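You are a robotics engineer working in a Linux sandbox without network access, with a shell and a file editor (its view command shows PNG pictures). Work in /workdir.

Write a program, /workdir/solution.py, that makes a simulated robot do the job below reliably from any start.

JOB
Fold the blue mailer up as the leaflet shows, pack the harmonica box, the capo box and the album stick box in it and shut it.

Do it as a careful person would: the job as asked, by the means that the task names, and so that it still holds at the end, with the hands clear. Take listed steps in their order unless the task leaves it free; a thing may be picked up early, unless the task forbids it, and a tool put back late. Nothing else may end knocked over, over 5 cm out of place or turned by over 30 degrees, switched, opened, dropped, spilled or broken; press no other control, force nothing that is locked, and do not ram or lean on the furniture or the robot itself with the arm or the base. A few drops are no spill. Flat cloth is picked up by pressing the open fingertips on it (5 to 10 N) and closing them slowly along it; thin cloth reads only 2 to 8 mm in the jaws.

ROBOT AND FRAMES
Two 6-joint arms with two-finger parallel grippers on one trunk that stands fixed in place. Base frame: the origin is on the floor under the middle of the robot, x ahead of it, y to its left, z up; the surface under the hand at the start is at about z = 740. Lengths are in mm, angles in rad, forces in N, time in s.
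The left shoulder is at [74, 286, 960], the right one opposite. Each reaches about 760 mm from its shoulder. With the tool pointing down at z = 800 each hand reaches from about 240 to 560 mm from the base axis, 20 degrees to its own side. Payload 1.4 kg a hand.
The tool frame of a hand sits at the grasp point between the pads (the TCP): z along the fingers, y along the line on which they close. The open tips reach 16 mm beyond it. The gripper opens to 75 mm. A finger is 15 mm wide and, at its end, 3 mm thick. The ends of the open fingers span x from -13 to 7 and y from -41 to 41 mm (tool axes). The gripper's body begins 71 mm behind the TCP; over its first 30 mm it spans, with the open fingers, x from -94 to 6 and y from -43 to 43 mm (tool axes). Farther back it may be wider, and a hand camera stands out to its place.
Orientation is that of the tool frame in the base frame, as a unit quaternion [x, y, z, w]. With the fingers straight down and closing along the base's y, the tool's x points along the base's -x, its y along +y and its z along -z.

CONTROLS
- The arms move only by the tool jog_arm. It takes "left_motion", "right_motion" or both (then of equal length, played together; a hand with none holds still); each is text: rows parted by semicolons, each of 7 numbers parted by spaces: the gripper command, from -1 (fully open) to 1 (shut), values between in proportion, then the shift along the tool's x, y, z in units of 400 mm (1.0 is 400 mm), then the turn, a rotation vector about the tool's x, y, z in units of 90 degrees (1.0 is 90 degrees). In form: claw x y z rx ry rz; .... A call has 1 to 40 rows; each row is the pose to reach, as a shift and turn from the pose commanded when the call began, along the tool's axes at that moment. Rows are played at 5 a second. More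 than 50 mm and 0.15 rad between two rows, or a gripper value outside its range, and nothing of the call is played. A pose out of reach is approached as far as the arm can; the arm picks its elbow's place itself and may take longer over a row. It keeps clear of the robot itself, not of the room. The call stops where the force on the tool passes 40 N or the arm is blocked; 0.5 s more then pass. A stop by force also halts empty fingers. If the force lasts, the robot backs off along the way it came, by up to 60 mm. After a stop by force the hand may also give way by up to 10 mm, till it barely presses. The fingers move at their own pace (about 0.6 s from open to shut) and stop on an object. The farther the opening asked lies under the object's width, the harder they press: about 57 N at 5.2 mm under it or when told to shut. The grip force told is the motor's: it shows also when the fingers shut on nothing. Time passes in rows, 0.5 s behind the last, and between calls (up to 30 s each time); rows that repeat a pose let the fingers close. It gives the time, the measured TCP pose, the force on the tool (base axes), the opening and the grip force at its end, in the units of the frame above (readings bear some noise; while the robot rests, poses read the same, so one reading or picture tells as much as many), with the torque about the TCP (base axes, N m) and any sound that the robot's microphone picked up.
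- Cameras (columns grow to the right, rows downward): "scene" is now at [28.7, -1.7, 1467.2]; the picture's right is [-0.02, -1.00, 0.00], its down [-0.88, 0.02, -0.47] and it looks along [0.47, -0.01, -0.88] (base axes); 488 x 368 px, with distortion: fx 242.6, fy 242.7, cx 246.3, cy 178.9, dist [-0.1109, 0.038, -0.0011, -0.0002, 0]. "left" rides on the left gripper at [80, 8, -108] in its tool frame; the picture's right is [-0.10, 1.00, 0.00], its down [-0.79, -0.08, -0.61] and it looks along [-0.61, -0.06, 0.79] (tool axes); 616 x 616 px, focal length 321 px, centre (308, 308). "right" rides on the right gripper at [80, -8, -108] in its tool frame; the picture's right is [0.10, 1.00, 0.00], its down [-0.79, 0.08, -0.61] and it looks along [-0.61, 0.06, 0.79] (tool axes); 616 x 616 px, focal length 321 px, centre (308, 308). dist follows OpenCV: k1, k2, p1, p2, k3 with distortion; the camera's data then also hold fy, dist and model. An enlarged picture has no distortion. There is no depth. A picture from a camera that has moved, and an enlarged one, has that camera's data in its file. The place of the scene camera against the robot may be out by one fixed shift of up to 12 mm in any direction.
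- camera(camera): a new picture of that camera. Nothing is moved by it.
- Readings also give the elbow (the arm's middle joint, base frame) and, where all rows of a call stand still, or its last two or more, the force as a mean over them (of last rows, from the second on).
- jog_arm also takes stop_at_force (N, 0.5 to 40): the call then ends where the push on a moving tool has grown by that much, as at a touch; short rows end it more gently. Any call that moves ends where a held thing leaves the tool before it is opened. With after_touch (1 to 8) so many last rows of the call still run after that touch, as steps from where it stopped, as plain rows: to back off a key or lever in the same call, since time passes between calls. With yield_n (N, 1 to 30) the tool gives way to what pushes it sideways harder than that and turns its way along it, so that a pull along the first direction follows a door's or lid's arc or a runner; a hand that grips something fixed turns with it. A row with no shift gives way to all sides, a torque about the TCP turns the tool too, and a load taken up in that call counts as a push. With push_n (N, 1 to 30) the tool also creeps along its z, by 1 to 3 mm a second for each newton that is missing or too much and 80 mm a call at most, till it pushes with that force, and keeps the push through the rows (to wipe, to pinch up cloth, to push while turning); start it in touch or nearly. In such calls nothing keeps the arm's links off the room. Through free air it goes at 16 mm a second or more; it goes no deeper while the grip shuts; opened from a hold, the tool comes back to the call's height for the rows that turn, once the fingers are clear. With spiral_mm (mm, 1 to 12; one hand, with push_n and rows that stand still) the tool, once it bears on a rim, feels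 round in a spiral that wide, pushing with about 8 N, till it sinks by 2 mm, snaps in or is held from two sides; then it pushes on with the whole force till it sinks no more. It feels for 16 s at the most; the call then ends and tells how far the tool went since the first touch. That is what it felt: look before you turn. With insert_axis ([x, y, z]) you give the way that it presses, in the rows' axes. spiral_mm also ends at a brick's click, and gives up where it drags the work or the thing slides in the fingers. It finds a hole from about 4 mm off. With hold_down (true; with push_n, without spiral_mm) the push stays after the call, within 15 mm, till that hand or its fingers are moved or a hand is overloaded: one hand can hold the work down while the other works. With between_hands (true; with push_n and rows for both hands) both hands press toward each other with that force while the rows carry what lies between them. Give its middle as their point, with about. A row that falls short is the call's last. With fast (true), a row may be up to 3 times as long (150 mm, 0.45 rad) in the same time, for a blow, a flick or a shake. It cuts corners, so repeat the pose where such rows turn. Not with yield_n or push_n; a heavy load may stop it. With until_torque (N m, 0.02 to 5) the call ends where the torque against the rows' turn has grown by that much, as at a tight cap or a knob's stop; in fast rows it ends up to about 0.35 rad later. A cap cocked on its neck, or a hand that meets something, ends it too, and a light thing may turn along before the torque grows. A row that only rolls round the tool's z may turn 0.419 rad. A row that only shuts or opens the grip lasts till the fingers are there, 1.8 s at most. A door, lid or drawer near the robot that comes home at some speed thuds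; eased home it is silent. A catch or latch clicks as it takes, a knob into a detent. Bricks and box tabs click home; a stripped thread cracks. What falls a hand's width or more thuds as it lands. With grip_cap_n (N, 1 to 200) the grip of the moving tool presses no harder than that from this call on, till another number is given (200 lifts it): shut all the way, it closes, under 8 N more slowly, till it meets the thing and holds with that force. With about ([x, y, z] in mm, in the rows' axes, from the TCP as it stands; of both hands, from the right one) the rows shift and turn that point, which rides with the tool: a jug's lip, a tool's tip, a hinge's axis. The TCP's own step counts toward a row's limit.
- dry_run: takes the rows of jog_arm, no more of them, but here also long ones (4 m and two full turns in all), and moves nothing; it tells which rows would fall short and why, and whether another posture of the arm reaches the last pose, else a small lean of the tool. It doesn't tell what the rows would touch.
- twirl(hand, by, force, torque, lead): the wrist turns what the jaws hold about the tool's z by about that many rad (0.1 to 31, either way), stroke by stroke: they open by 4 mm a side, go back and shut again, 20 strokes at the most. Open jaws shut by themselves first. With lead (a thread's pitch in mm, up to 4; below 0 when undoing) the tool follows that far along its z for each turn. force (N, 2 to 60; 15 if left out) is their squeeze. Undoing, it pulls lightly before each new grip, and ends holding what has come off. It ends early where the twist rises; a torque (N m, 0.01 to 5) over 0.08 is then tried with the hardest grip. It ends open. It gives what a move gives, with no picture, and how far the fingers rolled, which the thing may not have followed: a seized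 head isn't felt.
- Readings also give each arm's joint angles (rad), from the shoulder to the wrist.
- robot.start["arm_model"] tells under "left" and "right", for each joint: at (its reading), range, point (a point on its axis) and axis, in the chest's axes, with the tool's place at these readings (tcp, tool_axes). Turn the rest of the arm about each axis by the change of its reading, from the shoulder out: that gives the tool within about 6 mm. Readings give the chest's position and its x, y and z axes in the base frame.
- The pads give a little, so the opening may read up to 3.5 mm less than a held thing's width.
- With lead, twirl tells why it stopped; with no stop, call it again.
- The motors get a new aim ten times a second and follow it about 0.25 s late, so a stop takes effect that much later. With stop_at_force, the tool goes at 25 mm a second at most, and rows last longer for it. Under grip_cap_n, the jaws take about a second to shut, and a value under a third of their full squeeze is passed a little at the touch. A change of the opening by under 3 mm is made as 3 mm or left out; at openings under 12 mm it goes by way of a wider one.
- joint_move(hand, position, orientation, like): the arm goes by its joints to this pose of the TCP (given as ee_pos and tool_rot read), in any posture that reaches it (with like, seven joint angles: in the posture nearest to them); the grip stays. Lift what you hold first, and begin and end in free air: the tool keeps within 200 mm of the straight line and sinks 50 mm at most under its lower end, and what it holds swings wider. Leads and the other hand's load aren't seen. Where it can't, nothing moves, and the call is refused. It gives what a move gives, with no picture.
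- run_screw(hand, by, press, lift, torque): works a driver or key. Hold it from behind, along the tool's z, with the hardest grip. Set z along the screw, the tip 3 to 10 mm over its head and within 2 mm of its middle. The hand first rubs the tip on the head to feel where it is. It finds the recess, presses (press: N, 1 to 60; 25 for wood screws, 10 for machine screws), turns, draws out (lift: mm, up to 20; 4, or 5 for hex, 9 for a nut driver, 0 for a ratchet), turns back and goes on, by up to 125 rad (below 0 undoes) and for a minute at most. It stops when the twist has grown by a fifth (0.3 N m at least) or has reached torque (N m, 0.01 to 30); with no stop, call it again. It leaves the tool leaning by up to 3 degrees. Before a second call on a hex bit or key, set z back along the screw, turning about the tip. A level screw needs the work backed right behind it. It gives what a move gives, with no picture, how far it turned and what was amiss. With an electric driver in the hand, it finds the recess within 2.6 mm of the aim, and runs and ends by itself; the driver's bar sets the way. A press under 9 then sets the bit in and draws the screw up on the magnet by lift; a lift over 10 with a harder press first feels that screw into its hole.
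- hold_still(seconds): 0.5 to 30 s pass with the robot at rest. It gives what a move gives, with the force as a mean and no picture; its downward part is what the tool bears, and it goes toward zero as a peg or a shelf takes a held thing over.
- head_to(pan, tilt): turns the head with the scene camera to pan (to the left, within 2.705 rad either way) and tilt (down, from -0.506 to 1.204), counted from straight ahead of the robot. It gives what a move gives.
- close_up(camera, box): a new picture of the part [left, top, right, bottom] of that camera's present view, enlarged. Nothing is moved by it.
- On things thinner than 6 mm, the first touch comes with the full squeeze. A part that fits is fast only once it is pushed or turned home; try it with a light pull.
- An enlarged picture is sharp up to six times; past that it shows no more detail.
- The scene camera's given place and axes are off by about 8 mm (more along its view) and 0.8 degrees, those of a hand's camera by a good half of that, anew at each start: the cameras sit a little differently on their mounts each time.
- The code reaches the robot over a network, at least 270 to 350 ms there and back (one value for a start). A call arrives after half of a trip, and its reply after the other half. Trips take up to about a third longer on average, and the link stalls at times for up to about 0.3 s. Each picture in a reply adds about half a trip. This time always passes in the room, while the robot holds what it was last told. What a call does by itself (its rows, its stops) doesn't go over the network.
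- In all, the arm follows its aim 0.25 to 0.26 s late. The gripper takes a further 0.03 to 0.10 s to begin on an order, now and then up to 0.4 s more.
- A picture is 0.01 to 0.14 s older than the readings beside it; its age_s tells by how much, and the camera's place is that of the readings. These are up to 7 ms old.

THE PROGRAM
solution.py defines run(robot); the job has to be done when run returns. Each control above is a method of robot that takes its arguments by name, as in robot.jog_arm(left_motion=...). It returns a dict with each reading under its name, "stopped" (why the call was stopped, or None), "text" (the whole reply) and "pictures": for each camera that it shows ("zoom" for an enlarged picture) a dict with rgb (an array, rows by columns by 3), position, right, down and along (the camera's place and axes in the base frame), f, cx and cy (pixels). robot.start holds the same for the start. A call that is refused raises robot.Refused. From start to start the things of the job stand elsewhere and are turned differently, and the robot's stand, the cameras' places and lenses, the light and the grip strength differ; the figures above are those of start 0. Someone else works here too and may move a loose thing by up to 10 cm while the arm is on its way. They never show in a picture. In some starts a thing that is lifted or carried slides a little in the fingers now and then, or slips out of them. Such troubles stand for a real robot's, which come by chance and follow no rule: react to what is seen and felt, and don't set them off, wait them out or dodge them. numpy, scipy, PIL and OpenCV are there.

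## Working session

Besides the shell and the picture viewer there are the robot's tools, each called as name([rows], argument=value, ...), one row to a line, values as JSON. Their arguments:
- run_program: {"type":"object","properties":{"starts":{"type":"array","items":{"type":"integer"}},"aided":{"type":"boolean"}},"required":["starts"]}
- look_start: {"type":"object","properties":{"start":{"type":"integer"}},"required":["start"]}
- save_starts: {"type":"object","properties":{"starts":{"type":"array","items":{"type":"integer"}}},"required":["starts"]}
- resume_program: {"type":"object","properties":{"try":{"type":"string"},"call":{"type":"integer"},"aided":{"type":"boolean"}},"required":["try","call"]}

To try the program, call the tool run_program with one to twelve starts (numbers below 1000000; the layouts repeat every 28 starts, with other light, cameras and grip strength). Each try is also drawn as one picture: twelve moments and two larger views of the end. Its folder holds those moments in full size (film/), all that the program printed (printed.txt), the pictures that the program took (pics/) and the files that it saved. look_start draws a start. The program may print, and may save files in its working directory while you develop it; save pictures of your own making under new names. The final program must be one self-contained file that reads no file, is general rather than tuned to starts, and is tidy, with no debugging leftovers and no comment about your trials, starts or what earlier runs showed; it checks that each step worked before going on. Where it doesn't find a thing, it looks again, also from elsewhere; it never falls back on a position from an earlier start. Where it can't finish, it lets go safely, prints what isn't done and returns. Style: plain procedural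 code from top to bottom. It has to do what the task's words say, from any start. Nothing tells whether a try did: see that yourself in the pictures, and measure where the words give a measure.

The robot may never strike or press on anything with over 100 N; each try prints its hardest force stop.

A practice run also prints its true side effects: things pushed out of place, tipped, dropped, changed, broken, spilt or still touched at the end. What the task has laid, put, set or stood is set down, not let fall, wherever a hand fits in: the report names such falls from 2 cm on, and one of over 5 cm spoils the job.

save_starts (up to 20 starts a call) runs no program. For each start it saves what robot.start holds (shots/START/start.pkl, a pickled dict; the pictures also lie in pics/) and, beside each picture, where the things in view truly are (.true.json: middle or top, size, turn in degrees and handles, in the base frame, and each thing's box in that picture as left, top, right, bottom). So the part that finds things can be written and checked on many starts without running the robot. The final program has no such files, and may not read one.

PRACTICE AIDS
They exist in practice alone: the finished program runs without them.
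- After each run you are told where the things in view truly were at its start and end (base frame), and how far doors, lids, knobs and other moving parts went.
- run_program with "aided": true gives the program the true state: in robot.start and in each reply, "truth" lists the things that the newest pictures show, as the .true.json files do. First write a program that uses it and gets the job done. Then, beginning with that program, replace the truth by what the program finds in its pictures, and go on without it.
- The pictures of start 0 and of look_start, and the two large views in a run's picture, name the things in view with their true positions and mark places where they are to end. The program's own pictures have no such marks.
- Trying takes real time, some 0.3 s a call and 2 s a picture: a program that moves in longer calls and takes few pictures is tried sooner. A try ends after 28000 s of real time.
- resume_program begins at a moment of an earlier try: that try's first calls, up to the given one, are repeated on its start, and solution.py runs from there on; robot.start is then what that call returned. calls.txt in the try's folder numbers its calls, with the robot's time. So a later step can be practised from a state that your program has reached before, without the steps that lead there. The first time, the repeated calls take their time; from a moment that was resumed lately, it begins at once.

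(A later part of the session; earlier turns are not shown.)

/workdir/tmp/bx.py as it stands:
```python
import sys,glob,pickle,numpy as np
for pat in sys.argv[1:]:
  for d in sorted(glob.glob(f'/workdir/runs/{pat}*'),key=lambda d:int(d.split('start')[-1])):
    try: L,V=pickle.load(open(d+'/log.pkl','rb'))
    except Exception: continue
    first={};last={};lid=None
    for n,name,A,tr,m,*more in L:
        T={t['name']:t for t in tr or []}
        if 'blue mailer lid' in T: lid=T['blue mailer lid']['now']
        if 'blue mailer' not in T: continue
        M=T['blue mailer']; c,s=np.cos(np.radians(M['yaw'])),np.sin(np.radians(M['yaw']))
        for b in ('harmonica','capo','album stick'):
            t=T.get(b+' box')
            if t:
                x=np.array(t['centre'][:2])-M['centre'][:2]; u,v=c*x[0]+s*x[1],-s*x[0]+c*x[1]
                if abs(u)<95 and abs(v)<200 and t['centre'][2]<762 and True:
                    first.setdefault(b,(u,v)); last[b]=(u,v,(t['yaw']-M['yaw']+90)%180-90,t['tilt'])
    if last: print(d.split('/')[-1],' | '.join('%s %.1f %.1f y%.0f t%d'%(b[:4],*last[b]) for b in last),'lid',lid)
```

```bash
cd /workdir && cp -r src old/src072; python3 tmp/sum.py 072 | cut -c1-260; python3 tmp/bx.py 072_ | cut -c1-150; for s in 45 47 54 55; do echo == $s; grep -B3 -A1 "STOP" runs/072_start$s/out.txt | grep -v "^--" | cut -c1-150 | head -24; done
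```

```text
start43 fl fr S f !meet@106 !meet@109 f f !meet@136 !meet@139 f !meet@151 !meet@154 f !meet@166 fl S LB CS c RB CS c RF h c el el h c er er rb rs ROLL h c fw rs ROLL u s pick put u h c s pick put u s pick u s pick put u h c W h c W c FL LID see 91
start44 f S fl fl fr LB CS c RB RF h c el el h c er er c rb rs ROLL h c fw rs ROLL u s pick put u h c s pick put u s pick put u h c W h c W c FL LID see 91
start45 S f fl fl fr LB CS c RB RF !40N@219 h c el el el h c er er rb rs ROLL h c fw rs ROLL u s pick put u h c s pick put u s pick put u h c W h c W c FL LID see 91
start46 S S f fl fl fr LB CS c RB RF h c el el h c er er c rb rs ROLL !blk@432 !blk@434 !blk@436 !blk@439 !blk@441 !blk@443 !blk@446 !blk@448 !blk@450 !blk@453 !blk@455 h c fw rs ROLL u s pick put u h c s pick put u s pick put u h c W h c W c FL LID see 91
start47 S fl S !46N@92 q16.9 S f fl fr LB CS c RB RF h c el el h c er er rb rs ROLL h c fw rs ROLL u s pick put u h c s pick put u s pick put u h c W h c W c FL LID see 91
start48 S miss3 f fl fl fr LB CS c RB RF h c el el h c er er c rb rs ROLL h c fw rs ROLL u s pick put u h c s pick put u s pick put u h c W h c W c FL FL LID see 91
start49 S f !meet@73 fl fl fr LB CS c RB RF h c el el h c er er rb rs ROLL h c fw rs ROLL u s pick put u h c s pick put u s pick put u h c W h c W c FL FL LID see 91
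start50 S f fl fl fr S fr LB CS c RB RF h c el el h c er er rb rs ROLL h c fw rs ROLL u s pick put u h c s pick put u s pick put u h c W h c W c FL LID see 91
start51 S f fl fl fl fl fr LB RB CS c RF h c el el h c er er c rb rs ROLL h c fw rs ROLL u s pick put u h c s pick put u s pick put u h c W h c W c FL LID see 91
start52 fl fr S f S S fl S S LB CS c RB RF h c el el h er er c rb rs ROLL h c fw rs ROLL u s pick put u h c s pick put u s pick put u h c W h c W c FL LID see 91
start54 f f f !40N@86 fl fl fr S S LB CS c RB RF h !40N@301 c el el el h c er er c rb rs c rs c rs rs rs [[524] TROUBLE the right side's tabs did not click home experiment] h rb rs rs ROLL h c fw rs ROLL u s pick put u h c s pick put u s pick put u h c W h c W
start55 S S f fl fl fr LB CS c CS c RB RF h c el el h c er er c rb rs ROLL ROLL h c fw rs ROLL !44N@627 !40N@677 ROLL u s pick put u h c s pick put u s pick put u h c W h c W c FL LID see 91
072_start43 harm 2.8 35.1 y-1 t0 | capo -38.6 -14.9 y0 t0 | albu 42.4 -12.3 y-1 t0 lid 91.3
072_start44 harm 11.0 31.9 y0 t0 | capo -33.0 -14.1 y1 t0 | albu 50.9 -12.3 y0 t0 lid 91.3
072_start45 harm 2.8 35.9 y-1 t0 | capo -40.8 -14.8 y0 t0 | albu 40.8 -13.3 y0 t0 lid 91.3
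072_start46 harm 4.8 35.7 y1 t0 | capo -38.0 -17.1 y1 t0 | albu 40.9 -12.3 y0 t0 lid 91.3
072_start47 harm 0.9 33.0 y1 t0 | capo -38.5 -15.7 y0 t0 | albu 43.2 -10.8 y-1 t0 lid 91.3
072_start48 harm -2.3 32.2 y0 t0 | capo -38.2 -21.0 y1 t0 | albu 41.2 -17.2 y0 t0 lid 91.5
072_start49 harm 3.1 34.9 y2 t0 | capo -38.7 -17.7 y2 t0 | albu 39.2 -11.5 y1 t0 lid 91.2
072_start50 harm -1.9 35.3 y0 t0 | capo -39.5 -15.6 y1 t0 | albu 40.1 -11.5 y0 t0 lid 91.3
072_start51 harm -1.4 34.3 y1 t0 | capo -39.9 -15.9 y1 t0 | albu 38.9 -12.1 y1 t0 lid 91.3
072_start52 harm 4.0 34.8 y-1 t0 | capo -42.5 -15.4 y1 t0 | albu 45.3 -10.0 y0 t0 lid 91.3
072_start54 harm 6.1 31.8 y-2 t0 | capo -40.5 -14.6 y0 t0 | albu 38.6 -12.4 y0 t0 lid 91.3
072_start55 harm 3.8 35.8 y2 t0 | capo -37.9 -16.1 y0 t0 | albu 43.0 -11.6 y1 t0 lid 91.3
== 45
[209] look q=0.3 (414,156,11) err [-1.1  0.5  0.4] front=15-2 back=148-63 lid=10-6 li=16-1 lw=28+1 ri=22-3
[209] == raise_front_wall 140 t=500
[219]   >> stopped in row 6 (right hand): the force on the tool passed its limit at 40 N (the readings are from after the stop); the commanded pose is
[219]   >> STOP stopped in row 6 (right hand): the force on the tool passed its limit at 40 N (the readings are from after the stop); the commanded po
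[240]   end raise_front_wall    lbe=-12 liw=16 llw=21 | off [-4 11  1] tilt 0
[422] look q=0.0 (410,169,5) err [0.7 1.2 0. ] front=89-1 back=87+1 lid=2-2 lfe=92+1 lbe=89+1 li=16-2 lw=21+2 rfe=88-4 rbe=86+2 ro=48-2 ri=23+5
[422] == roll_side right t=943
[435]   >> stopped in row 4 (right hand): the held thing left the tool; the commanded pose is now the measured one
[435]   >> STOP stopped in row 4 (right hand): the held thing left the tool; the commanded pose is now the measured one
[443]   >> stopped in row 7 (right hand): the held thing left the tool; the commanded pose is now the measured one
[443]   >> STOP stopped in row 7 (right hand): the held thing left the tool; the commanded pose is now the measured one
[445]   >> stopped in row 8 (right hand): the held thing left the tool; the commanded pose is now the measured one
[445]   >> STOP stopped in row 8 (right hand): the held thing left the tool; the commanded pose is now the measured one
[457]   >> heard: click, click
[505] look q=0.1 (427,93,-0) err [2.3 1.1 0.9] front=88-1 back=88-1 lid=-1+1 lfe=92+1 lbe=89+1 lo=48-2 li=22+3
[505] == roll_side left t=1146
[518]   >> stopped in row 3 (left hand): the held thing left the tool; the commanded pose is now the measured one
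[518]   >> STOP stopped in row 3 (left hand): the held thing left the tool; the commanded pose is now the measured one
[530]   >> stopped in row 8 (left hand): the held thing left the tool; the commanded pose is now the measured one
[530]   >> STOP stopped in row 8 (left hand): the held thing left the tool; the commanded pose is now the measured one
[535]   >> heard: click, click
[535]   >> stopped in row 7 (left hand): the held thing left the tool; the commanded pose is now the measured one
[535]   >> STOP stopped in row 7 (left hand): the held thing left the tool; the commanded pose is now the measured one
[544]   end roll_side  True  bw=89 fw=89 lfe=90 liw=90 rbe=90 rfe=90 riw=90 row=90 rwt=90 | off [ 3  2 -2] tilt 1
== 47
[75] look q=0.1 (313,198,-34) err [-0.6 -0.2  0.2] lid=0-0 li=16+0
[75] == slide_flat [330. 245. -60.] t=195
[92]   >> stopped in row 3 (right hand): the force on the tool passed its limit at 46 N (the readings are from after the stop); the commanded pose is 
[92]   >> STOP stopped in row 3 (right hand): the force on the tool passed its limit at 46 N (the readings are from after the stop); the commanded pos
[93]   end slide_flat    liw=17 | off [  1 -13 -23] tilt 0
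[429] look q=0.0 (412,171,5) err [1.5 1.2 0.5] front=88-1 back=87+1 lid=1-2 lfe=91+2 lbe=83+1 li=17-6 lw=25-5 rfe=88-4 rbe=87-0 ro=48-2 ri=23+5
[429] == roll_side right t=982
[441]   >> stopped in row 3 (right hand): the held thing left the tool; the commanded pose is now the measured one
[441]   >> STOP stopped in row 3 (right hand): the held thing left the tool; the commanded pose is now the measured one
[444]   >> stopped in row 5 (right hand): the held thing left the tool; the commanded pose is now the measured one
[444]   >> STOP stopped in row 5 (right hand): the held thing left the tool; the commanded pose is now the measured one
[454]   >> heard: click, click
== 54
[78] look q=0.1 (409,234,4) err [ 0.1  0.4 -0.3] front=3-1 lid=-0+0
[78] == loosen front -0.4 t=214
[86]   >> stopped in row 3 (left hand): the force on the tool passed its limit at 40 N (the readings are from after the stop); the commanded pose is n
[86]   >> STOP stopped in row 3 (left hand): the force on the tool passed its limit at 40 N (the readings are from after the stop); the commanded pose
[95]   end loosen  -1.0  fw=14
[288] == take_hold right t=724
[289] look q=0.0 (434,211,16) err [ 1.5  0.4 -0.1] front=80-1 back=73-2 lid=0+2 li=21-2 lw=24+1 ri=17-5
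[301]   >> stopped in row 3 (right hand): the force on the tool passed its limit at 40 N (the readings are from after the stop); the commanded pose is
[301]   >> STOP stopped in row 3 (right hand): the force on the tool passed its limit at 40 N (the readings are from after the stop); the commanded po
[301]   end take_hold    bw=74 fw=87 rbe=-10 riw=17 | off [-1  6  0] tilt 0
[579] look q=0.0 (422,200,9) err [0.7 0.6 0.2] front=88-1 back=86+1 lid=2-2 lfe=86+2 lbe=87+2 li=20-3 lw=24-1 rfe=90-4 rbe=86+2 ro=89-44 ri=23+5
[579] == roll_side right t=1413
[591]   >> stopped in row 4 (right hand): the held thing left the tool; the commanded pose is now the measured one
[591]   >> STOP stopped in row 4 (right hand): the held thing left the tool; the commanded pose is now the measured one
[613]   >> heard: click, click
[667] look q=0.1 (430,94,0) err [ 1.1 -0.4  0. ] front=88-1 back=88-1 lid=-1+1 lfe=86+1 lbe=87+1 lo=0+46 li=22+4
[667] == roll_side left t=1631
[680]   >> stopped in row 3 (left hand): the held thing left the tool; the commanded pose is now the measured one
[680]   >> STOP stopped in row 3 (left hand): the held thing left the tool; the commanded pose is now the measured one
[716]   >> stopped in row 9 (left hand): the held thing left the tool; the commanded pose is now the measured one
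[716]   >> STOP stopped in row 9 (left hand): the held thing left the tool; the commanded pose is now the measured one
[718]   >> heard: click, click
== 55
[430] look q=0.0 (430,170,10) err [ 0.3  0.  -0.4] front=88-1 back=85+0 lid=1-0 lfe=88+1 lbe=85+0 li=21-5 lw=26-3 rfe=89-1 rbe=84+8 ro=48-1 ri=22+3
[430] == roll_side right t=985
[441]   >> stopped in row 4 (right hand): the held thing left the tool; the commanded pose is now the measured one
[441]   >> STOP stopped in row 4 (right hand): the held thing left the tool; the commanded pose is now the measured one
[444]   >> stopped in row 3 (right hand): the held thing left the tool; the commanded pose is now the measured one
[444]   >> STOP stopped in row 3 (right hand): the held thing left the tool; the commanded pose is now the measured one
[447]   >> stopped in row 3 (right hand): the held thing left the tool; the commanded pose is now the measured one
[447]   >> STOP stopped in row 3 (right hand): the held thing left the tool; the commanded pose is now the measured one
[463]   >> stopped in row 8 (right hand): the held thing left the tool; the commanded pose is now the measured one
[463]   >> STOP stopped in row 8 (right hand): the held thing left the tool; the commanded pose is now the measured one
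[465]   >> stopped in row 7 (right hand): the held thing left the tool; the commanded pose is now the measured one
[465]   >> STOP stopped in row 7 (right hand): the held thing left the tool; the commanded pose is now the measured one
[514]   end roll_side  False  bw=83 fw=88 lbe=85 lfe=88 liw=21 llw=26 rfe=89 riw=76
[515] look q=0.0 (432,173,11) err [1.2 0.6 0.2] front=88-1 back=83+0 lid=1-1 lfe=88+1 lbe=85+0 li=21-5 lw=26-3 rfe=89-2 rbe=84+0 ro=52+0 rt=38+2 ri=76
[515] == roll_side right t=1211
[532]   >> stopped in row 8 (right hand): the held thing left the tool; the commanded pose is now the measured one
[532]   >> STOP stopped in row 8 (right hand): the held thing left the tool; the commanded pose is now the measured one
[534]   >> stopped in row 8 (right hand): the held thing left the tool; the commanded pose is now the measured one
[534]   >> STOP stopped in row 8 (right hand): the held thing left the tool; the commanded pose is now the measured one
[538]   >> stopped in row 8 (right hand): the held thing left the tool; the commanded pose is now the measured one
[538]   >> STOP stopped in row 8 (right hand): the held thing left the tool; the commanded pose is now the measured one
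[541]   >> stopped in row 1 (right hand): the held thing left the tool; the commanded pose is now the measured one
[541]   >> STOP stopped in row 1 (right hand): the held thing left the tool; the commanded pose is now the measured one
[550]   >> heard: click, click
```

```bash
cd /workdir && grep -n "^def " src/d_fold.py | cut -c1-100 | tr '\n' ';' && sed -n '/^def on_side/,$p' src/d_fold.py | head -5; awk '/MARK rears/,/MARK rside/' runs/072_start54/out.txt | grep -v STOP | cut -c1-170 | head -70
```

```text
17:def rolled(name, pitch, angle, grip=0.0, newtons=0.0, shift=0.0):;25:def ways_to_loosen(poses, name):;33:def loosen(name, shift):;65:def under_wing(u, z, angle=0.0):;71:def behind_lid(angle, newtons=0.0, out=0.0):;82:def beside_lid(angle, grip=0.0):;86:def on_floor():;90:def on_outer_wall():;94:def spare_to_lift_back_wall(poses):;99:def lift_back_wall(top):;117:def push_back_wall(top, seconds):;130:def spare_for_back_wall(poses):;135:def raise_back_wall(top):;144:def at_side(hand, u, z, tilt, pitch, grip, force=(0, 0, 0), v=12):;149:def spare_for_inner_wall(poses, hand):;153:def slip_under_inner_wall(hand, v):;159:def carry_by_side(goal):;171:def under_front_wall(point, angle=0.0, newtons=0.0):;176:def before_front_wall(angle, newtons=0.0, radius=None):;181:def spare_for_front_wall(poses):;187:def raise_front_wall(top):;211:def on_front_wall(hand, angle, radius, grip):;215:def spare_for_hold(poses, hand):;219:def press_down(hand, newtons=10):;223:def take_hold(hand):;242:def let_hold_go():;251:def hold_with(hand, need, liked=None):;266:def on_ear(hand, end, angle, radius=46, newtons=0.0, lift=0):;276:def spare_for_ears(poses, hand):;281:def fold_ear(hand, end, top):;298:def behind_wing(u, angle, newtons=0.0):;302:def right_back_wall():;315:def lifting_side(hand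, angle, newtons=0.0):;321:def spare_for_side(poses, hand):;328:def raise_side(hand):;339:def insist(hand, waypoint, **options):;344:def astride(hand, z, grip, newtons=0.0):;349:def press_home(hand):;364:def roll_side(hand):;[443] MARK rears
[443] == carry left [420. 215. -85.] t=1037
[446]   end carry    bw=69 fw=87 lbe=87 lfe=86 liw=21 llw=24 rbe=86 rfe=90 | off [ 3  4 -1] tilt 0
[448] look q=0.0 (425,212,4) err [ 0.6  0.4 -0.1] front=87-0 back=69-1 lid=-0+0 lfe=86+2 lbe=87+3 li=21-4 lw=24-1 rfe=90-4 rbe=86-1 ri=17-6
[448] == right_back_wall t=1046
[458]   end right_back_wall    bw=87 fw=87 lbe=87 lfe=86 liw=21 llw=24 rbe=86 rfe=90
[458] == raise_side right t=1076
[468]   end raise_side    bw=87 fw=87 lbe=87 lfe=86 liw=21 llw=24 rbe=86 rfe=90
[469] look q=0.1 (425,212,4) err [ 1.6  0.2 -0.4] front=87-1 back=87+0 lid=2-1 lfe=86+2 lbe=87+2 li=21-4 lw=24-5 rfe=90-4 rbe=86-1 ro=0+8 ri=21+7
[469] == carry left [420. 200. -80.] t=1108
[472]   end carry    bw=85 fw=88 lbe=87 lfe=86 liw=21 llw=24 rbe=86 rfe=90 | off [ 0 -3  0] tilt 0
[474] look q=0.0 (418,199,10) err [0.8 0.  0.5] front=88-1 back=85+1 lid=1-2 lfe=86+2 lbe=87+2 li=21-0 lw=24-1 rfe=90-2 rbe=86+2 ro=0+8 ri=21+2
[474] == raise_side right t=1117
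[484]   end raise_side    bw=85 fw=88 lbe=87 lfe=86 liw=21 llw=24 rbe=86 rfe=90
[485] look q=0.0 (418,200,11) err [ 1.2  0.6 -0.4] front=88-0 back=85+1 lid=1-2 lfe=86+2 lbe=87+2 li=21-2 lw=24-1 rfe=90-4 rbe=86+3 ro=9-3 ri=21+8
[485] == carry left [420. 200. -80.] t=1151
[487]   end carry    bw=85 fw=88 lbe=87 lfe=86 liw=21 llw=24 rbe=86 rfe=90 | off [ 1 -2  0] tilt 0
[489] look q=0.0 (420,200,10) err [ 1.5  0.8 -0.2] front=88-1 back=85+1 lid=1-2 lfe=86+2 lbe=87+2 li=21-2 lw=24-1 rfe=90-3 rbe=86+1 ro=9-2 ri=21+2
[489] == raise_side right t=1158
[499]   end raise_side    bw=85 fw=88 lbe=87 lfe=86 liw=20 llw=24 rbe=86 rfe=90
[500] look q=0.0 (419,200,10) err [ 1.3  0.9 -0.2] front=89-1 back=85+1 lid=1-2 lfe=86+2 lbe=87+2 li=20-1 lw=24-1 rfe=90-2 rbe=86+0 ro=11-5 ri=21+8
[500] == raise_side right t=1192
[510]   end raise_side    bw=85 fw=89 lbe=87 lfe=86 liw=20 llw=24 rbe=86 rfe=90
[511] look q=0.0 (419,200,10) err [ 1.2  1.1 -0.3] front=89-1 back=85+1 lid=1-2 lfe=86+2 lbe=87+2 li=20-1 lw=24-1 rfe=90-4 rbe=86+2 ro=10-5 ri=21+7
[511] == raise_side right t=1228
[523]   end raise_side    bw=85 fw=89 lbe=87 lfe=86 liw=20 llw=24 rbe=86 rfe=90
[524] look q=0.0 (419,200,10) err [ 1.3  1.1 -0.4] front=89-1 back=85+1 lid=1-2 lfe=86+2 lbe=87+2 li=20-1 lw=24-1 rfe=90-3 rbe=86+0 ro=10-4 ri=21+7
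[524] TROUBLE the right side's tabs did not click home experiment
[529] look q=0.0 (420,200,10) err [ 1.8  0.9 -0.5] front=81-1 back=85-0 lid=1+0 lfe=86+1 lbe=87+1 li=20-0 lw=24-1 rfe=90-2 rbe=86+2 ro=10-4 ri=21+3
[529] == take_hold left t=1279
[530] look q=0.0 (420,200,10) err [ 1.5  0.9 -0.5] front=81-1 back=85-0 lid=1+0 lfe=86+2 lbe=87+1 li=20-0 lw=24-1 rfe=90-2 rbe=86+2 ro=10-4 ri=21+2
[542]   end take_hold    bw=84 fw=87 lbe=87 lfe=86 liw=20 llw=24 rbe=86 rfe=90
[543] look q=0.0 (422,199,10) err [ 1.3  0.4 -0.4] front=87-1 back=84+1 lid=1-2 lfe=86+2 lbe=87+2 li=20-4 lw=24-2 rfe=90-2 rbe=86+1 ro=10-4 ri=21+3
[543] == right_back_wall t=1305
[553]   end right_back_wall    bw=87 fw=87 lbe=87 lfe=86 liw=20 llw=24 rbe=86 rfe=90
[553] == raise_side right t=1339
[565]   end raise_side    bw=87 fw=88 lbe=87 lfe=86 liw=20 llw=24 rbe=86 rfe=90
[566] look q=0.0 (422,200,9) err [0.6 0.6 0.3] front=88-1 back=87+1 lid=2-2 lfe=86+2 lbe=87+2 li=20-2 lw=24-1 rfe=90-3 rbe=86+0 ro=9-2 ri=21+8
[566] == raise_side right t=1375
[578]   end raise_side    bw=86 fw=88 lbe=87 lfe=86 liw=20 llw=24 rbe=86 rfe=90
[579] look q=0.0 (422,200,9) err [0.7 0.6 0.2] front=88-1 back=86+1 lid=2-2 lfe=86+2 lbe=87+2 li=20-3 lw=24-1 rfe=90-4 rbe=86+2 ro=89-44 ri=23+5
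[579] == roll_side right t=1413
[591]   >> stopped in row 4 (right hand): the held thing left the tool; the commanded pose is now the measured one
[613]   >> heard: click, click
[620]   end roll_side  True  bw=88 fw=87 lbe=87 lfe=86 liw=20 llw=24 rfe=90 riw=96
[620] MARK rside
```

```bash
cd /workdir && sed -n '205,384p' src/d_fold.py
```

```text
    park(*HANDS)
    STATE["folds"]["front"] = 82


# ---------------------------------------------------------------- holding the mailer by its front wall

def on_front_wall(hand, angle, radius, grip):
    return at(arc("front", -55, radius, angle), (180, angle - 90, 28), grip, mirror=-SIDE_OF[hand])


def spare_for_hold(poses, hand):
    return reach_to_spare(poses, **{hand: [on_front_wall(hand, 84, 135, 40), on_front_wall(hand, 91, 42, 0)]})


def press_down(hand, newtons=10):
    move(**{hand: (None, None, None, -newtons * UP)})


def take_hold(hand):
    """Grip the front wall, stand it upright and hold the mailer down by it."""
    for _ in range(3):
        look()
        angle = fold("front")
        go_to(**{hand: on_front_wall(hand, angle, 135, 40)})
        move(**{hand: on_front_wall(hand, angle, 100, 40)})
        settle(hand, within=2)
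        move(**{hand: on_front_wall(hand, angle, 42, 40)}, step=20)
        settle(hand, within=1.5)
        if pinch(hand, 200):
            move(**{hand: on_front_wall(hand, 88, 42, 0)})
            STATE["folds"]["front"], STATE["holder"] = 88, hand
            return press_down(hand)
        move(**{hand: on_front_wall(hand, angle, 135, 40)})
        park(hand)
    raise Trouble("the front wall could not be gripped")


def let_hold_go():
    hand = STATE.pop("holder", None)
    if hand:
        move(**{hand: (None, None, None, np.zeros(3))}, rest=0)
        move(**{hand: (None, None, 36.0)}, rest=3)
        move(**{hand: [on_front_wall(hand, 88, 105, 36), on_front_wall(hand, 80, 140, 36)]}, rest=0)
        park(hand)


def hold_with(hand, need, liked=None):
    """Have a hand hold the mailer, at a place that has the room needed for the next step."""
    if STATE.get("holder") != hand:
        let_hold_go()
        take_hold(hand)
        look()
    goal = choose_pose([need, lambda poses: spare_for_hold(poses, hand)], liked)[0]
    if (goal != STATE["mailer"]).any():
        carry(hand, goal)
        press_down(hand)
        look()


# ---------------------------------------------------------------- ears and sides

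def on_ear(hand, end, angle, radius=46, newtons=0.0, lift=0):
    """The shut fingertips on the outside of an ear, near its foot so that its wall does not give way instead."""
    side, way, name = SIDE_OF[hand], -1 if end == "front" else 1, f"{hand} {end} ear"
    lean = (-90, -np.interp(angle, [20, 90, 140], [45, 55, 54]),
            np.interp(angle, [0, 40, 90, 140], [20, 32, 39, 46] if way > 0 else [18, 22, 22, 18]))
    spot = [side * (100 + radius), way * 76, -np.interp(angle, [20, 90], [8, 3])]
    u, v, z = folded(name, spot, {**STATE["folds"], name: angle})
    return at((side * u, v, max(z, 10) + lift), lean, force=newtons * np.array([-sin(angle), -way * cos(angle), 0]), mirror=side)


def spare_for_ears(poses, hand):
    return reach_to_spare(poses, **{hand: [on_ear(hand, end, *stage) for end in ("front", "back")
                                           for stage in ((-8, 85, 0, 50), (-12, 60), (60,), (140,))]})


def fold_ear(hand, end, top):
    start = fold(f"{hand} {end} ear")
    go_to(**{hand: on_ear(hand, end, start - 8, 85, 0, 50)})
    move(**{hand: on_ear(hand, end, start - 10, 75, 0, 14)}, rest=0)
    if start < 30:
        feel_table(hand, on_ear(hand, end, start - 17, 48))
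    else:
        move(**{hand: on_ear(hand, end, start - 17, 48)})
    angles = np.r_[np.arange(start + 5, top - 5, 14), top, top]
    follow(4, **{hand: [on_ear(hand, end, angle, 46, min((angle - start) / 10, 3)) for angle in angles]})
    call("hold_still", seconds=7)
    move(**{hand: [*(on_ear(hand, end, *stage) for stage in ((110, 45, 2), (90,), (70,), (55, 52, 0, 10))),
                   at((190, 0, 70), (-90, -52, 20), mirror=SIDE_OF[hand])]})
    park(hand)
    STATE["folds"][f"{hand} {end} ear"] = 85


def behind_wing(u, angle, newtons=0.0):
    return at(folded("lid", (u, 196, -4), {"back": angle}), (-90, -55, 18), force=(0, -newtons, 0))


def right_back_wall():
    """Draw the back wall upright by the lid's right wing; handling leaves it leaning back."""
    start = min(fold("back"), 86) - 12
    go_to(right=behind_wing(215, 95))
    move(right=[behind_wing(195, start), behind_wing(132, start)])
    follow(3, right=[behind_wing(132, angle, newtons) for angle, newtons in ((start + 10, 0.2), (88, 0.4), (95, 0.6), (98, 0.6))])
    call("hold_still", seconds=4)
    move(right=behind_wing(132, 80), step=4)
    move(right=[behind_wing(132, 74), behind_wing(195, 74), behind_wing(205, 100)])
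    park("right")
    STATE["folds"]["back"] = 87


def lifting_side(hand, angle, newtons=0.0):
    u, _, z = arc("right outer", 0, 131, angle)
    return at_side(hand, u, z, 52, np.interp(angle, [10, 70], [8, 35]), 40, newtons * np.array([-sin(angle), 0, cos(angle)]),
                   np.interp(angle, [10, 70], [-8, -20]))


def spare_for_side(poses, hand):
    way = [lifting_side(hand, 56), lifting_side(hand, 108), at_side(hand, 215, 62, 55, 27, 55), at_side(hand, 106, 15, 0, 42, 14)]
    if hand == "right":
        way += [behind_wing(215, 95), behind_wing(195, 70), behind_wing(132, 70)]
    return np.minimum(spare_for_inner_wall(poses, hand), reach_to_spare(poses, **{hand: way}))


def raise_side(hand):
    """Lift a side by its inner wall till the outer wall has passed upright."""
    slip_under_inner_wall(hand, -8)
    move(**{hand: [lifting_side(hand, angle, min(angle / 30, 1.2)) for angle in (14, 28, 42, 56, 70, 84, 96, 108)]}, step=12)
    call("hold_still", seconds=3)
    move(**{hand: [*(lifting_side(hand, angle) for angle in (90, 70, 58)), at_side(hand, 215, 115, 52, 27, 40, v=-15),
                   at_side(hand, 250, 90, 55, 27, 55)]})
    park(hand)
    STATE["folds"][hand + " outer"] = 55


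def insist(hand, waypoint, **options):
    """Make a move, and again if it is cut short."""
    return any(move(**{hand: waypoint}, **options) for _ in range(3))


def astride(hand, z, grip, newtons=0.0):
    """The jaws on both sides of a rolled wall and the palm on its top."""
    return at((99.5, 12, z), (-90, 0, 42), grip, 0, (-0.03 * newtons, 0.3 * newtons, -newtons), SIDE_OF[hand])


def press_home(hand):
    """Bear on the wall's top and close the jaws bit by bit, till its tabs stand over their slots and drop in.

    The palm eases off while the jaws are set, or the tabs would stick on the floor and then skip the slots.
    """
    for eased in (15, 10, 20):
        for newtons in (14, 27):
            insist(hand, astride(hand, 16, 15, newtons), step=5, rest=12)
        for grip in np.arange(11.4, 8.3, -0.4):
            insist(hand, [astride(hand, 16, 15, eased), astride(hand, 16, grip, eased)], step=5, rest=3)
            insist(hand, astride(hand, 16, grip, 27), step=5, rest=8)
            if STATE["clicks"] >= 2:
                return insist(hand, astride(hand, 16, 15, 27), step=5, rest=14)


def roll_side(hand):
    """Roll the inner wall over between the jaws and press it home with the palm; True if its tabs click."""
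    go_to(**{hand: at_side(hand, 250, 90, 55, 27, 55)})
    move(**{hand: at_side(hand, 215, 62, 55, 27, 55)}, rest=0)
    move(**{hand: [at_side(hand, u, 62, 55, 30, 55, (-newtons, 0, 0)) for u, newtons in ((170, 0), (150, 1), (130, 1.5), (116, 2), (108, 2))]},
         step=12)
    follow(4, **{hand: [at_side(hand, 107, z, tilt, pitch, grip, (-1.5, 0, -1))
                        for z, tilt, pitch, grip in ((60, 42, 33, 58), (56, 30, 36, 58), (48, 24, 40, 58), (38, 24, 42, 58), (30, 24, 42, 56))]})
    STATE["clicks"] = 0
    for z, tilt, grip in ((29, 20, 44), (28, 15, 34), (26, 11, 27), (24, 6, 19), (22, 1, 14)):
        insist(hand, at_side(hand, 106, z, tilt, 42, grip), rest=3, step=3)
    STATE[hand]["presses with"] = PALM
    insist(hand, astride(hand, 16, 15, 3), step=5)
    press_home(hand)
    insist(hand, astride(hand, 22, 18), rest=4, grip_cap_n=200)
    STATE[hand]["presses with"] = TIP
    move(**{hand: at_side(hand, 122, 30, 0, 42, 45)})
    rise(hand, height=70)
    move(**{hand: at_side(hand, 220, 110, 0, 25, 60)}, rest=0)
    park(hand)
    return STATE["clicks"] >= 2
```

```bash
cd /workdir && cat tl.py | head -30; python3 tl.py 072_start54 459 468 r 072_start54 rears | cut -c1-170; python3 tl.py 072_start54 566 578 r 072_start54 rears | cut -c1-170
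```

```text
# timeline: tl.py run a b [hands] [markrun mark]
from chk import *
run,a,b=sys.argv[1],int(sys.argv[2]),int(sys.argv[3]); hands=[h for h in HANDS if h[0] in (sys.argv[4] if len(sys.argv)>4 else 'lr')]
start(0); L,V=loadrun(run)
if len(sys.argv)>5: loadmark(sys.argv[5],sys.argv[6])
else: loadmark(run,os.path.basename(sorted(glob.glob(rundir(run)+'/mark_*'),key=os.path.getmtime)[0])[5:-4]) if (os:=__import__('os')) else 0
t0,m0=STATE['true0']; folds={}; last={}; mm=None
for n,name,A,tr,m,*more in L:
    T={t['name']:t for t in tr or []}
    for k,t in T.items():
        if 'now' in t and k[12:] in NAMES: folds[NAMES[k[12:]]]=t['now']
    if 'blue mailer' in T:
        q=T['blue mailer']; x=np.array([*q['centre'][:2],q['yaw']]); d=turn(UP,m0[2]-t0[2])[:2,:2]@(x[:2]-t0[:2]); mm=np.r_[m0[:2]+d,m0[2]+x[2]-t0[2]]; tilt=q['tilt']
    if a<=n<=b and name not in ('camera','close_up'):
        STATE['mailer']=m; s=f'{n} off {np.r_[loc([*mm[:2],0])[:2],mm[2]-m[2]].round().astype(int)}{" t%d"%tilt if tilt else ""} '; STATE['mailer']=mm
        for h in hands:
            q,sent,goal,op=A[h]; p,R=true_chain(h,q)[:2]; pg,Rg=true_chain(h,goal)[:2]
            if np.abs(q-PARKED).max()<0.1: continue
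            tips=[loc(p+R@(TIP+[0,f*op/2,0])) for f in ((1,-1) if op>4 else (0,))]
            s+=f'| {h[0]} '+' '.join('(%.0f %.0f %.1f)'%tuple(t) for t in tips)+' op%.0f lack'%op+'(%.0f %.0f %.0f) '%tuple((pg+Rg@TIP-p-R@TIP)@turn(UP,mm[2]))
            if more: s+='F(%.0f %.0f %.0f) '%tuple(more[0][h]@turn(UP,mm[2]))
        s+=' '.join(f"{''.join(w[0] for w in k.split()) if ' ' in k else k}={v:.0f}" for k,v in folds.items() if abs(v-last.get(k,0))>1.5)
        last.update({k:v for k,v in folds.items() if abs(v-last.get(k,0))>1.5}); print(s)
    elif n<a: last=dict(folds)
459 off [ 0 -2  0] | r (251 -11 91.8) (277 -12 60.9) op40 lack(-2 5 10) F(-1 0 0) 
460 off [ 0 -2  0] | r (239 -8 50.2) (263 -9 18.6) op40 lack(-0 2 -3) F(1 -1 3) 
461 off [ 0 -2  0] | r (237 -7 49.2) (261 -8 17.5) op40 lack(2 1 -2) F(1 -1 4) 
462 off [ 0 -2  0] | r (235 -7 46.2) (258 -7 14.6) op39 lack(4 0 -13) F(2 -3 14) 
463 off [ 0 -2  0] | r (239 -5 50.0) (264 -5 18.7) op40 lack(-0 -2 -1) F(-0 2 -1) 
464 off [ 0 -2  0] | r (212 -3 43.6) (238 -2 12.4) op40 lack(-2 -4 4) F(1 -1 1) 
465 off [ 0 -2  0] | r (38 -18 161.6) (62 -18 130.2) op40 lack(-0 -1 6) F(2 -1 0) 
466 off [ 0 -2  0] | r (37 -17 162.8) (62 -17 131.4) op40 lack(0 -1 4) F(2 -1 0) 
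467 off [ 0 -2  0] | r (220 17 137.9) (252 16 93.2) op55 lack(-2 -3 7) F(1 -1 0) ri=21
468 off [ 0 -2  0] 
567 off [ 0 -1  0] | r (252 -7 112.5) (277 -7 81.3) op40 lack(-3 1 4) F(-2 -3 0) 
568 off [ 0 -1  0] | r (243 -7 59.2) (268 -7 27.6) op40 lack(-5 1 2) F(0 0 1) ro=12
569 off [ 0 -1  0] | r (237 -4 66.1) (262 -3 34.5) op40 lack(1 -3 -5) F(0 -0 -1) 
570 off [ 0 -1  0] | r (239 -3 64.7) (264 -3 33.1) op40 lack(-1 -3 -3) F(0 -0 1) 
571 off [ 0 -1  0] | r (238 -5 61.5) (263 -5 29.9) op40 lack(-0 -1 0) F(0 -0 1) 
572 off [ 0 -1  0] | r (240 -8 42.9) (265 -8 12.0) op39 lack(-2 2 4) F(1 -1 8) ro=9 ri=19
573 off [ 0 -1  0] | r (239 -10 45.8) (264 -11 14.3) op40 lack(-1 5 5) F(-1 2 -1) 
574 off [ 0 -1  0] | r (208 -11 44.7) (233 -11 13.1) op40 lack(2 5 4) F(0 -0 1) ro=10
575 off [ 0 -1  0] | r (35 -23 166.5) (59 -23 134.7) op40 lack(2 4 2) F(2 -1 1) ro=89 rt=8 ri=37
576 off [ 0 -1  0] | r (35 -23 167.0) (59 -23 135.2) op40 lack(3 4 2) F(2 -1 1) 
577 off [ 0 -1  0] | r (219 10 140.1) (250 9 95.0) op55 lack(-2 4 6) F(0 -2 0) rt=1 ri=23
578 off [ 0 -1  0] 
```

```bash
cd /workdir && sed -n '140,170p' src/d_fold.py; sed -n '/^def feel_table/,/^def reaching/p' src/c_hands.py; for s in 43 44 45 46 47 48 49 50 51 52 55; do for side in right left; do n=$(grep "== raise_side $side" runs/072_start$s/out.txt | head -1 | sed 's/^\[\([0-9]*\)\].*/\1/'); echo -n "$s $side $n: "; grep -A0 "^\[$n\] look" runs/072_start$s/out.txt | grep -o " ${side:0:1}i=[0-9+-]*" | tr '\n' ' '; python3 tl.py 072_start$s $((n+1)) $((n+7)) ${side:0:1} 072_start$s rears | awk '{print}' | grep -o "^[0-9]* \|) ([-0-9. ]*) op\|lack([-0-9 ]*)" | tr -d '\n' | sed 's/) (/(/g; s/ op//g' | cut -c1-260; echo; done; done 2>&1 | cut -c1-280
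```

```text
    rise("right", height=60)
    park(*HANDS)


def at_side(hand, u, z, tilt, pitch, grip, force=(0, 0, 0), v=12):
    """The outer finger at a side of the mailer."""
    return at((u, v, z), (-90, -tilt, pitch), grip, -1, force, SIDE_OF[hand])


def spare_for_inner_wall(poses, hand):
    return reach_to_spare(poses, **{hand: [at_side(hand, u, z, 52, 8, 40, v=-4) for u, z in ((275, 70), (262, 5), (235, 5))]})


def slip_under_inner_wall(hand, v):
    go_to(**{hand: at_side(hand, 275, 70, 52, 8, 40, v=v)})
    feel_table(hand, at_side(hand, 264, 8, 52, 8, 40, v=v))
    move(**{hand: [at_side(hand, u, 6, 52, 8, 40, v=v) for u in (258, 236)]}, step=10)


def carry_by_side(goal):
    """Move the mailer by a loosened inner wall."""
    hand = max(HANDS, key=lambda h: min(spare_for_inner_wall(np.array([STATE["mailer"], goal]), h).min(), 10) + SIDE_OF[h])
    slip_under_inner_wall(hand, 0)
    move(**{hand: at((183.2 + 52 * cos(34), 0, 1.4 + 52 * sin(34)), (-90, -52, 8), 20, mirror=SIDE_OF[hand])})
    if pinch(hand, 20):
        carry(hand, goal)
    move(**{hand: (None, None, 30.0)}, rest=3, grip_cap_n=200)
    move(**{hand: [at_side(hand, 256, 44, 52, 8, 30, v=0), at_side(hand, 268, 80, 52, 8, 30, v=0)]})
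    park(hand)


def feel_table(hand, waypoint, height=0.0):
    """Touch the table, or a surface this high above it, under a waypoint and correct the arm's height by it."""
    down = height - tip_height(*waypoint[:3])
    move(**{hand: raised(waypoint, down + 14)}, step=25)
    settle(hand, within=2.5)
    move(**{hand: [raised(waypoint, down), (None, None, None, -6 * UP)]}, step=5, rest=3)
    STATE[hand]["errors"][8] -= np.clip(tip_height(*pose(hand), opening(hand)) - height + 0.5, -9, 9)
    move(**{hand: raised(waypoint, down + 7)}, rest=0)


def reaching(hand, spot):
43 right 478: 479 (274 -13 65.8)lack(1 5 5)480 (264 -11 13.8)lack(-1 3 2)481 (261 -2 17.3)lack(2 -5 -1)482 (262 -8 16.8)lack(2 0 -1)483 (265 -14 1.7)lack(-3 6 0)484 (264 -9 12.5)lack(-1 2 -3)485 (237 -12 6.0)lack(-1 4 1)

43 left 563:  li=22+1 564 (-250 -14 99.6)lack(2 5 2)565 (-240 -10 48.5)lack(2 1 -1)566 (-239 -7 32.2)lack(2 -2 1)567 (-237 -9 34.0)lack(-1 -0 6)568 (-208 -10 33.0)lack(-2 2 5)569 (-36 -22 153.0)lack(-0 3 5)570 (-36 -22 153.2)lack(-0 2 5)

44 right 381: 382 (277 -12 62.4)lack(-2 7 9)383 (265 -9 11.4)lack(-2 4 5)384 (263 -2 20.5)lack(0 -3 -4)385 (263 -4 18.6)lack(0 -0 -2)386 (263 -6 15.5)lack(0 1 1)387 (264 -8 0.9)lack(-1 3 1)388 (264 -7 5.1)lack(0 2 3)

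44 left 478:  li=17+0 479 (-251 -11 97.5)lack(1 3 4)480 (-238 -11 46.1)lack(-1 3 1)481 (-238 -8 48.3)lack(-1 -0 -1)482 (-240 -7 32.4)lack(1 -1 1)483 (-239 -7 36.4)lack(-0 -1 4)484 (-211 -10 34.6)lack(-0 2 3)485 (-36 -18 157.8)lack(-1 0 0)

45 right 411: 412 (275 -14 62.8)lack(-2 6 8)413 (263 -12 10.6)lack(-1 4 6)414 (263 -8 15.8)lack(-0 -0 0)415 (263 -11 1.7)lack(-1 2 1)416 (263 -14 4.7)lack(-1 6 5)417 (235 -8 6.6)lack(-0 0 0)418 (60 -22 128.3)lack(0 2 -2)

45 left 495:  li=16+0 496 (-251 -12 101.1)lack(1 3 1)497 (-241 -10 46.8)lack(2 1 1)498 (-240 -10 32.5)lack(0 0 1)499 (-239 -8 38.2)lack(-1 -1 2)500 (-211 -9 35.3)lack(-0 0 3)501 (-36 -20 156.5)lack(-3 2 2)502 (-35 -20 156.1)lack(-3 2 2)

46 right 394: 395 (276 -13 65.3)lack(-3 4 6)396 (261 -8 12.3)lack(1 -0 4)397 (259 -6 19.1)lack(3 -2 -3)398 (262 -9 17.2)lack(0 1 -1)399 (264 -13 1.9)lack(-3 5 0)400 (264 -11 10.6)lack(-2 2 -1)401 (235 -7 7.3)lack(-1 -1 -0)

46 left 500:  li=21+0 501 (-252 -12 98.7)lack(3 4 3)502 (-240 -9 45.2)lack(2 1 2)503 (-238 -10 44.4)lack(-1 2 3)504 (-238 -9 47.1)lack(-1 0 1)505 (-241 -4 32.3)lack(3 -5 1)506 (-238 -9 39.5)lack(-1 0 1)507 (-210 -8 37.3)lack(-1 0 1)

47 right 417: 418 (276 -14 62.3)lack(-3 4 9)419 (264 -11 10.2)lack(-2 1 6)420 (261 -14 11.5)lack(1 3 5)421 (262 -9 16.3)lack(0 -0 -0)422 (264 -13 0.8)lack(-2 3 2)423 (263 -13 7.4)lack(-1 4 1)424 (233 -9 8.7)lack(1 -0 -3)

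47 left 496:  li=17+2 497 (-254 -14 96.8)lack(4 3 5)498 (-242 -12 47.0)lack(2 1 0)499 (-240 -11 47.1)lack(1 0 0)500 (-240 -10 33.2)lack(0 -0 0)501 (-239 -11 35.9)lack(-1 1 5)502 (-211 -12 35.4)lack(-1 2 3)503 (-37 -20 155.9)lack(-1 2 3)

48 right 389: 390 (271 -15 62.5)lack(3 5 9)391 (264 -12 11.1)lack(-1 2 5)392 (264 -11 14.9)lack(-1 2 1)393 (266 -12 1.2)lack(-2 2 1)394 (263 -13 4.1)lack(0 3 5)395 (235 -10 6.6)lack(0 1 -0)396 (60 -20 131.0)lack(2 1 -5)

48 left 532:  li=21+1 533 (-249 -12 96.8)lack(1 5 5)534 (-237 -10 42.6)lack(-1 2 5)535 (-237 -10 44.8)lack(-1 2 3)536 (-236 -8 45.3)lack(-2 0 2)537 (-240 -7 46.6)lack(2 -1 1)538 (-241 -8 33.1)lack(3 -0 0)539 (-240 -7 43.5)lack(2 -1 -2)

49 right 380: 381 (277 -11 63.9)lack(-3 7 7)382 (265 -7 11.3)lack(-2 3 5)383 (263 -3 15.2)lack(-0 -1 1)384 (264 -4 0.9)lack(-1 0 1)385 (261 1 11.8)lack(1 -5 -3)386 (233 -4 8.4)lack(2 0 -2)387 (58 -19 129.7)lack(3 0 -4)

49 left 452:  li=22+2 453 (-254 -15 96.3)lack(3 3 6)454 (-241 -15 44.5)lack(0 3 3)455 (-239 -13 47.0)lack(-1 0 1)456 (-243 -8 32.2)lack(3 -4 1)457 (-243 -7 39.7)lack(2 -6 0)458 (-211 -12 34.9)lack(-1 -0 3)459 (-37 -19 156.8)lack(-2 1 1)

50 right 405: 406 (274 -8 69.7)lack(-0 5 1)407 (264 -6 14.7)lack(-1 3 1)408 (262 -3 16.1)lack(-0 0 0)409 (263 -3 1.0)lack(-1 -1 1)410 (260 2 13.7)lack(2 -5 -5)411 (232 -3 9.6)lack(2 -1 -3)412 (60 -19 127.5)lack(1 1 -1)

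50 left 479:  li=21+2 480 (-252 -12 98.3)lack(2 4 4)481 (-238 -11 45.2)lack(-2 2 2)482 (-239 -8 46.5)lack(-1 -1 1)483 (-242 -7 33.4)lack(2 -0 0)484 (-241 -7 39.0)lack(1 -1 2)485 (-213 -7 38.8)lack(1 0 0)486 (-37 -17 157.7)lack(-1 -1 1)

51 right 423: 424 (273 -10 67.1)lack(-0 0 4)425 (262 -11 12.1)lack(-1 2 4)426 (262 -8 18.9)lack(-0 -1 -3)427 (261 -6 20.9)lack(-0 -4 -5)428 (260 -11 14.1)lack(1 2 2)429 (261 -13 0.9)lack(-0 4 1)430 (259 -11 8.8)lack(2 2 -0)

51 left 509:  li=21+1 510 (-254 -13 95.9)lack(3 4 6)511 (-243 -13 41.7)lack(3 5 6)512 (-239 -7 45.5)lack(-1 -1 2)513 (-240 -8 33.5)lack(-0 -1 -0)514 (-239 -6 41.5)lack(-1 -2 -0)515 (-211 -6 39.3)lack(-1 -2 -0)516 (-36 -18 161.1)lack(-3 -1 -2)

52 right 437: 438 (275 -10 64.9)lack(0 5 6)439 (264 -4 15.0)lack(-0 -1 1)440 (264 -8 0.5)lack(-0 3 2)441 (264 -5 7.9)lack(0 -0 0)442 (238 -3 7.6)lack(-2 -2 -2)443 (63 -23 122.9)lack(1 4 3)444 (63 -22 123.0)lack(1 4 3)

52 left 518:  li=17+0 519 (-252 -9 97.9)lack(2 1 4)520 (-239 -10 47.3)lack(-0 3 0)521 (-239 -6 48.2)lack(-1 -1 -0)522 (-239 -6 33.3)lack(-0 -1 0)523 (-239 -6 38.6)lack(-0 -1 3)524 (-213 -10 34.5)lack(1 3 4)525 (-37 -17 157.5)lack(-2 0 1)

55 right 419: 420 (277 -14 65.5)lack(-2 3 5)421 (266 -10 14.5)lack(-2 -2 2)422 (264 -12 15.1)lack(0 1 1)423 (264 -14 2.1)lack(-0 3 0)424 (263 -11 11.3)lack(1 0 -2)425 (235 -12 9.0)lack(0 1 -2)426 (61 -21 129.1)lack(2 1 -2)

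55 left 592:  li=21+1 593 (-250 -11 97.7)lack(1 4 4)594 (-238 -8 45.9)lack(-0 1 2)595 (-238 -8 31.8)lack(-1 1 2)596 (-238 -7 36.6)lack(-0 -0 3)597 (-209 -10 34.6)lack(-1 3 3)598 (-36 -19 156.2)lack(-2 0 1)599 (-36 -19 155.6)lack(-1 1 2)
```

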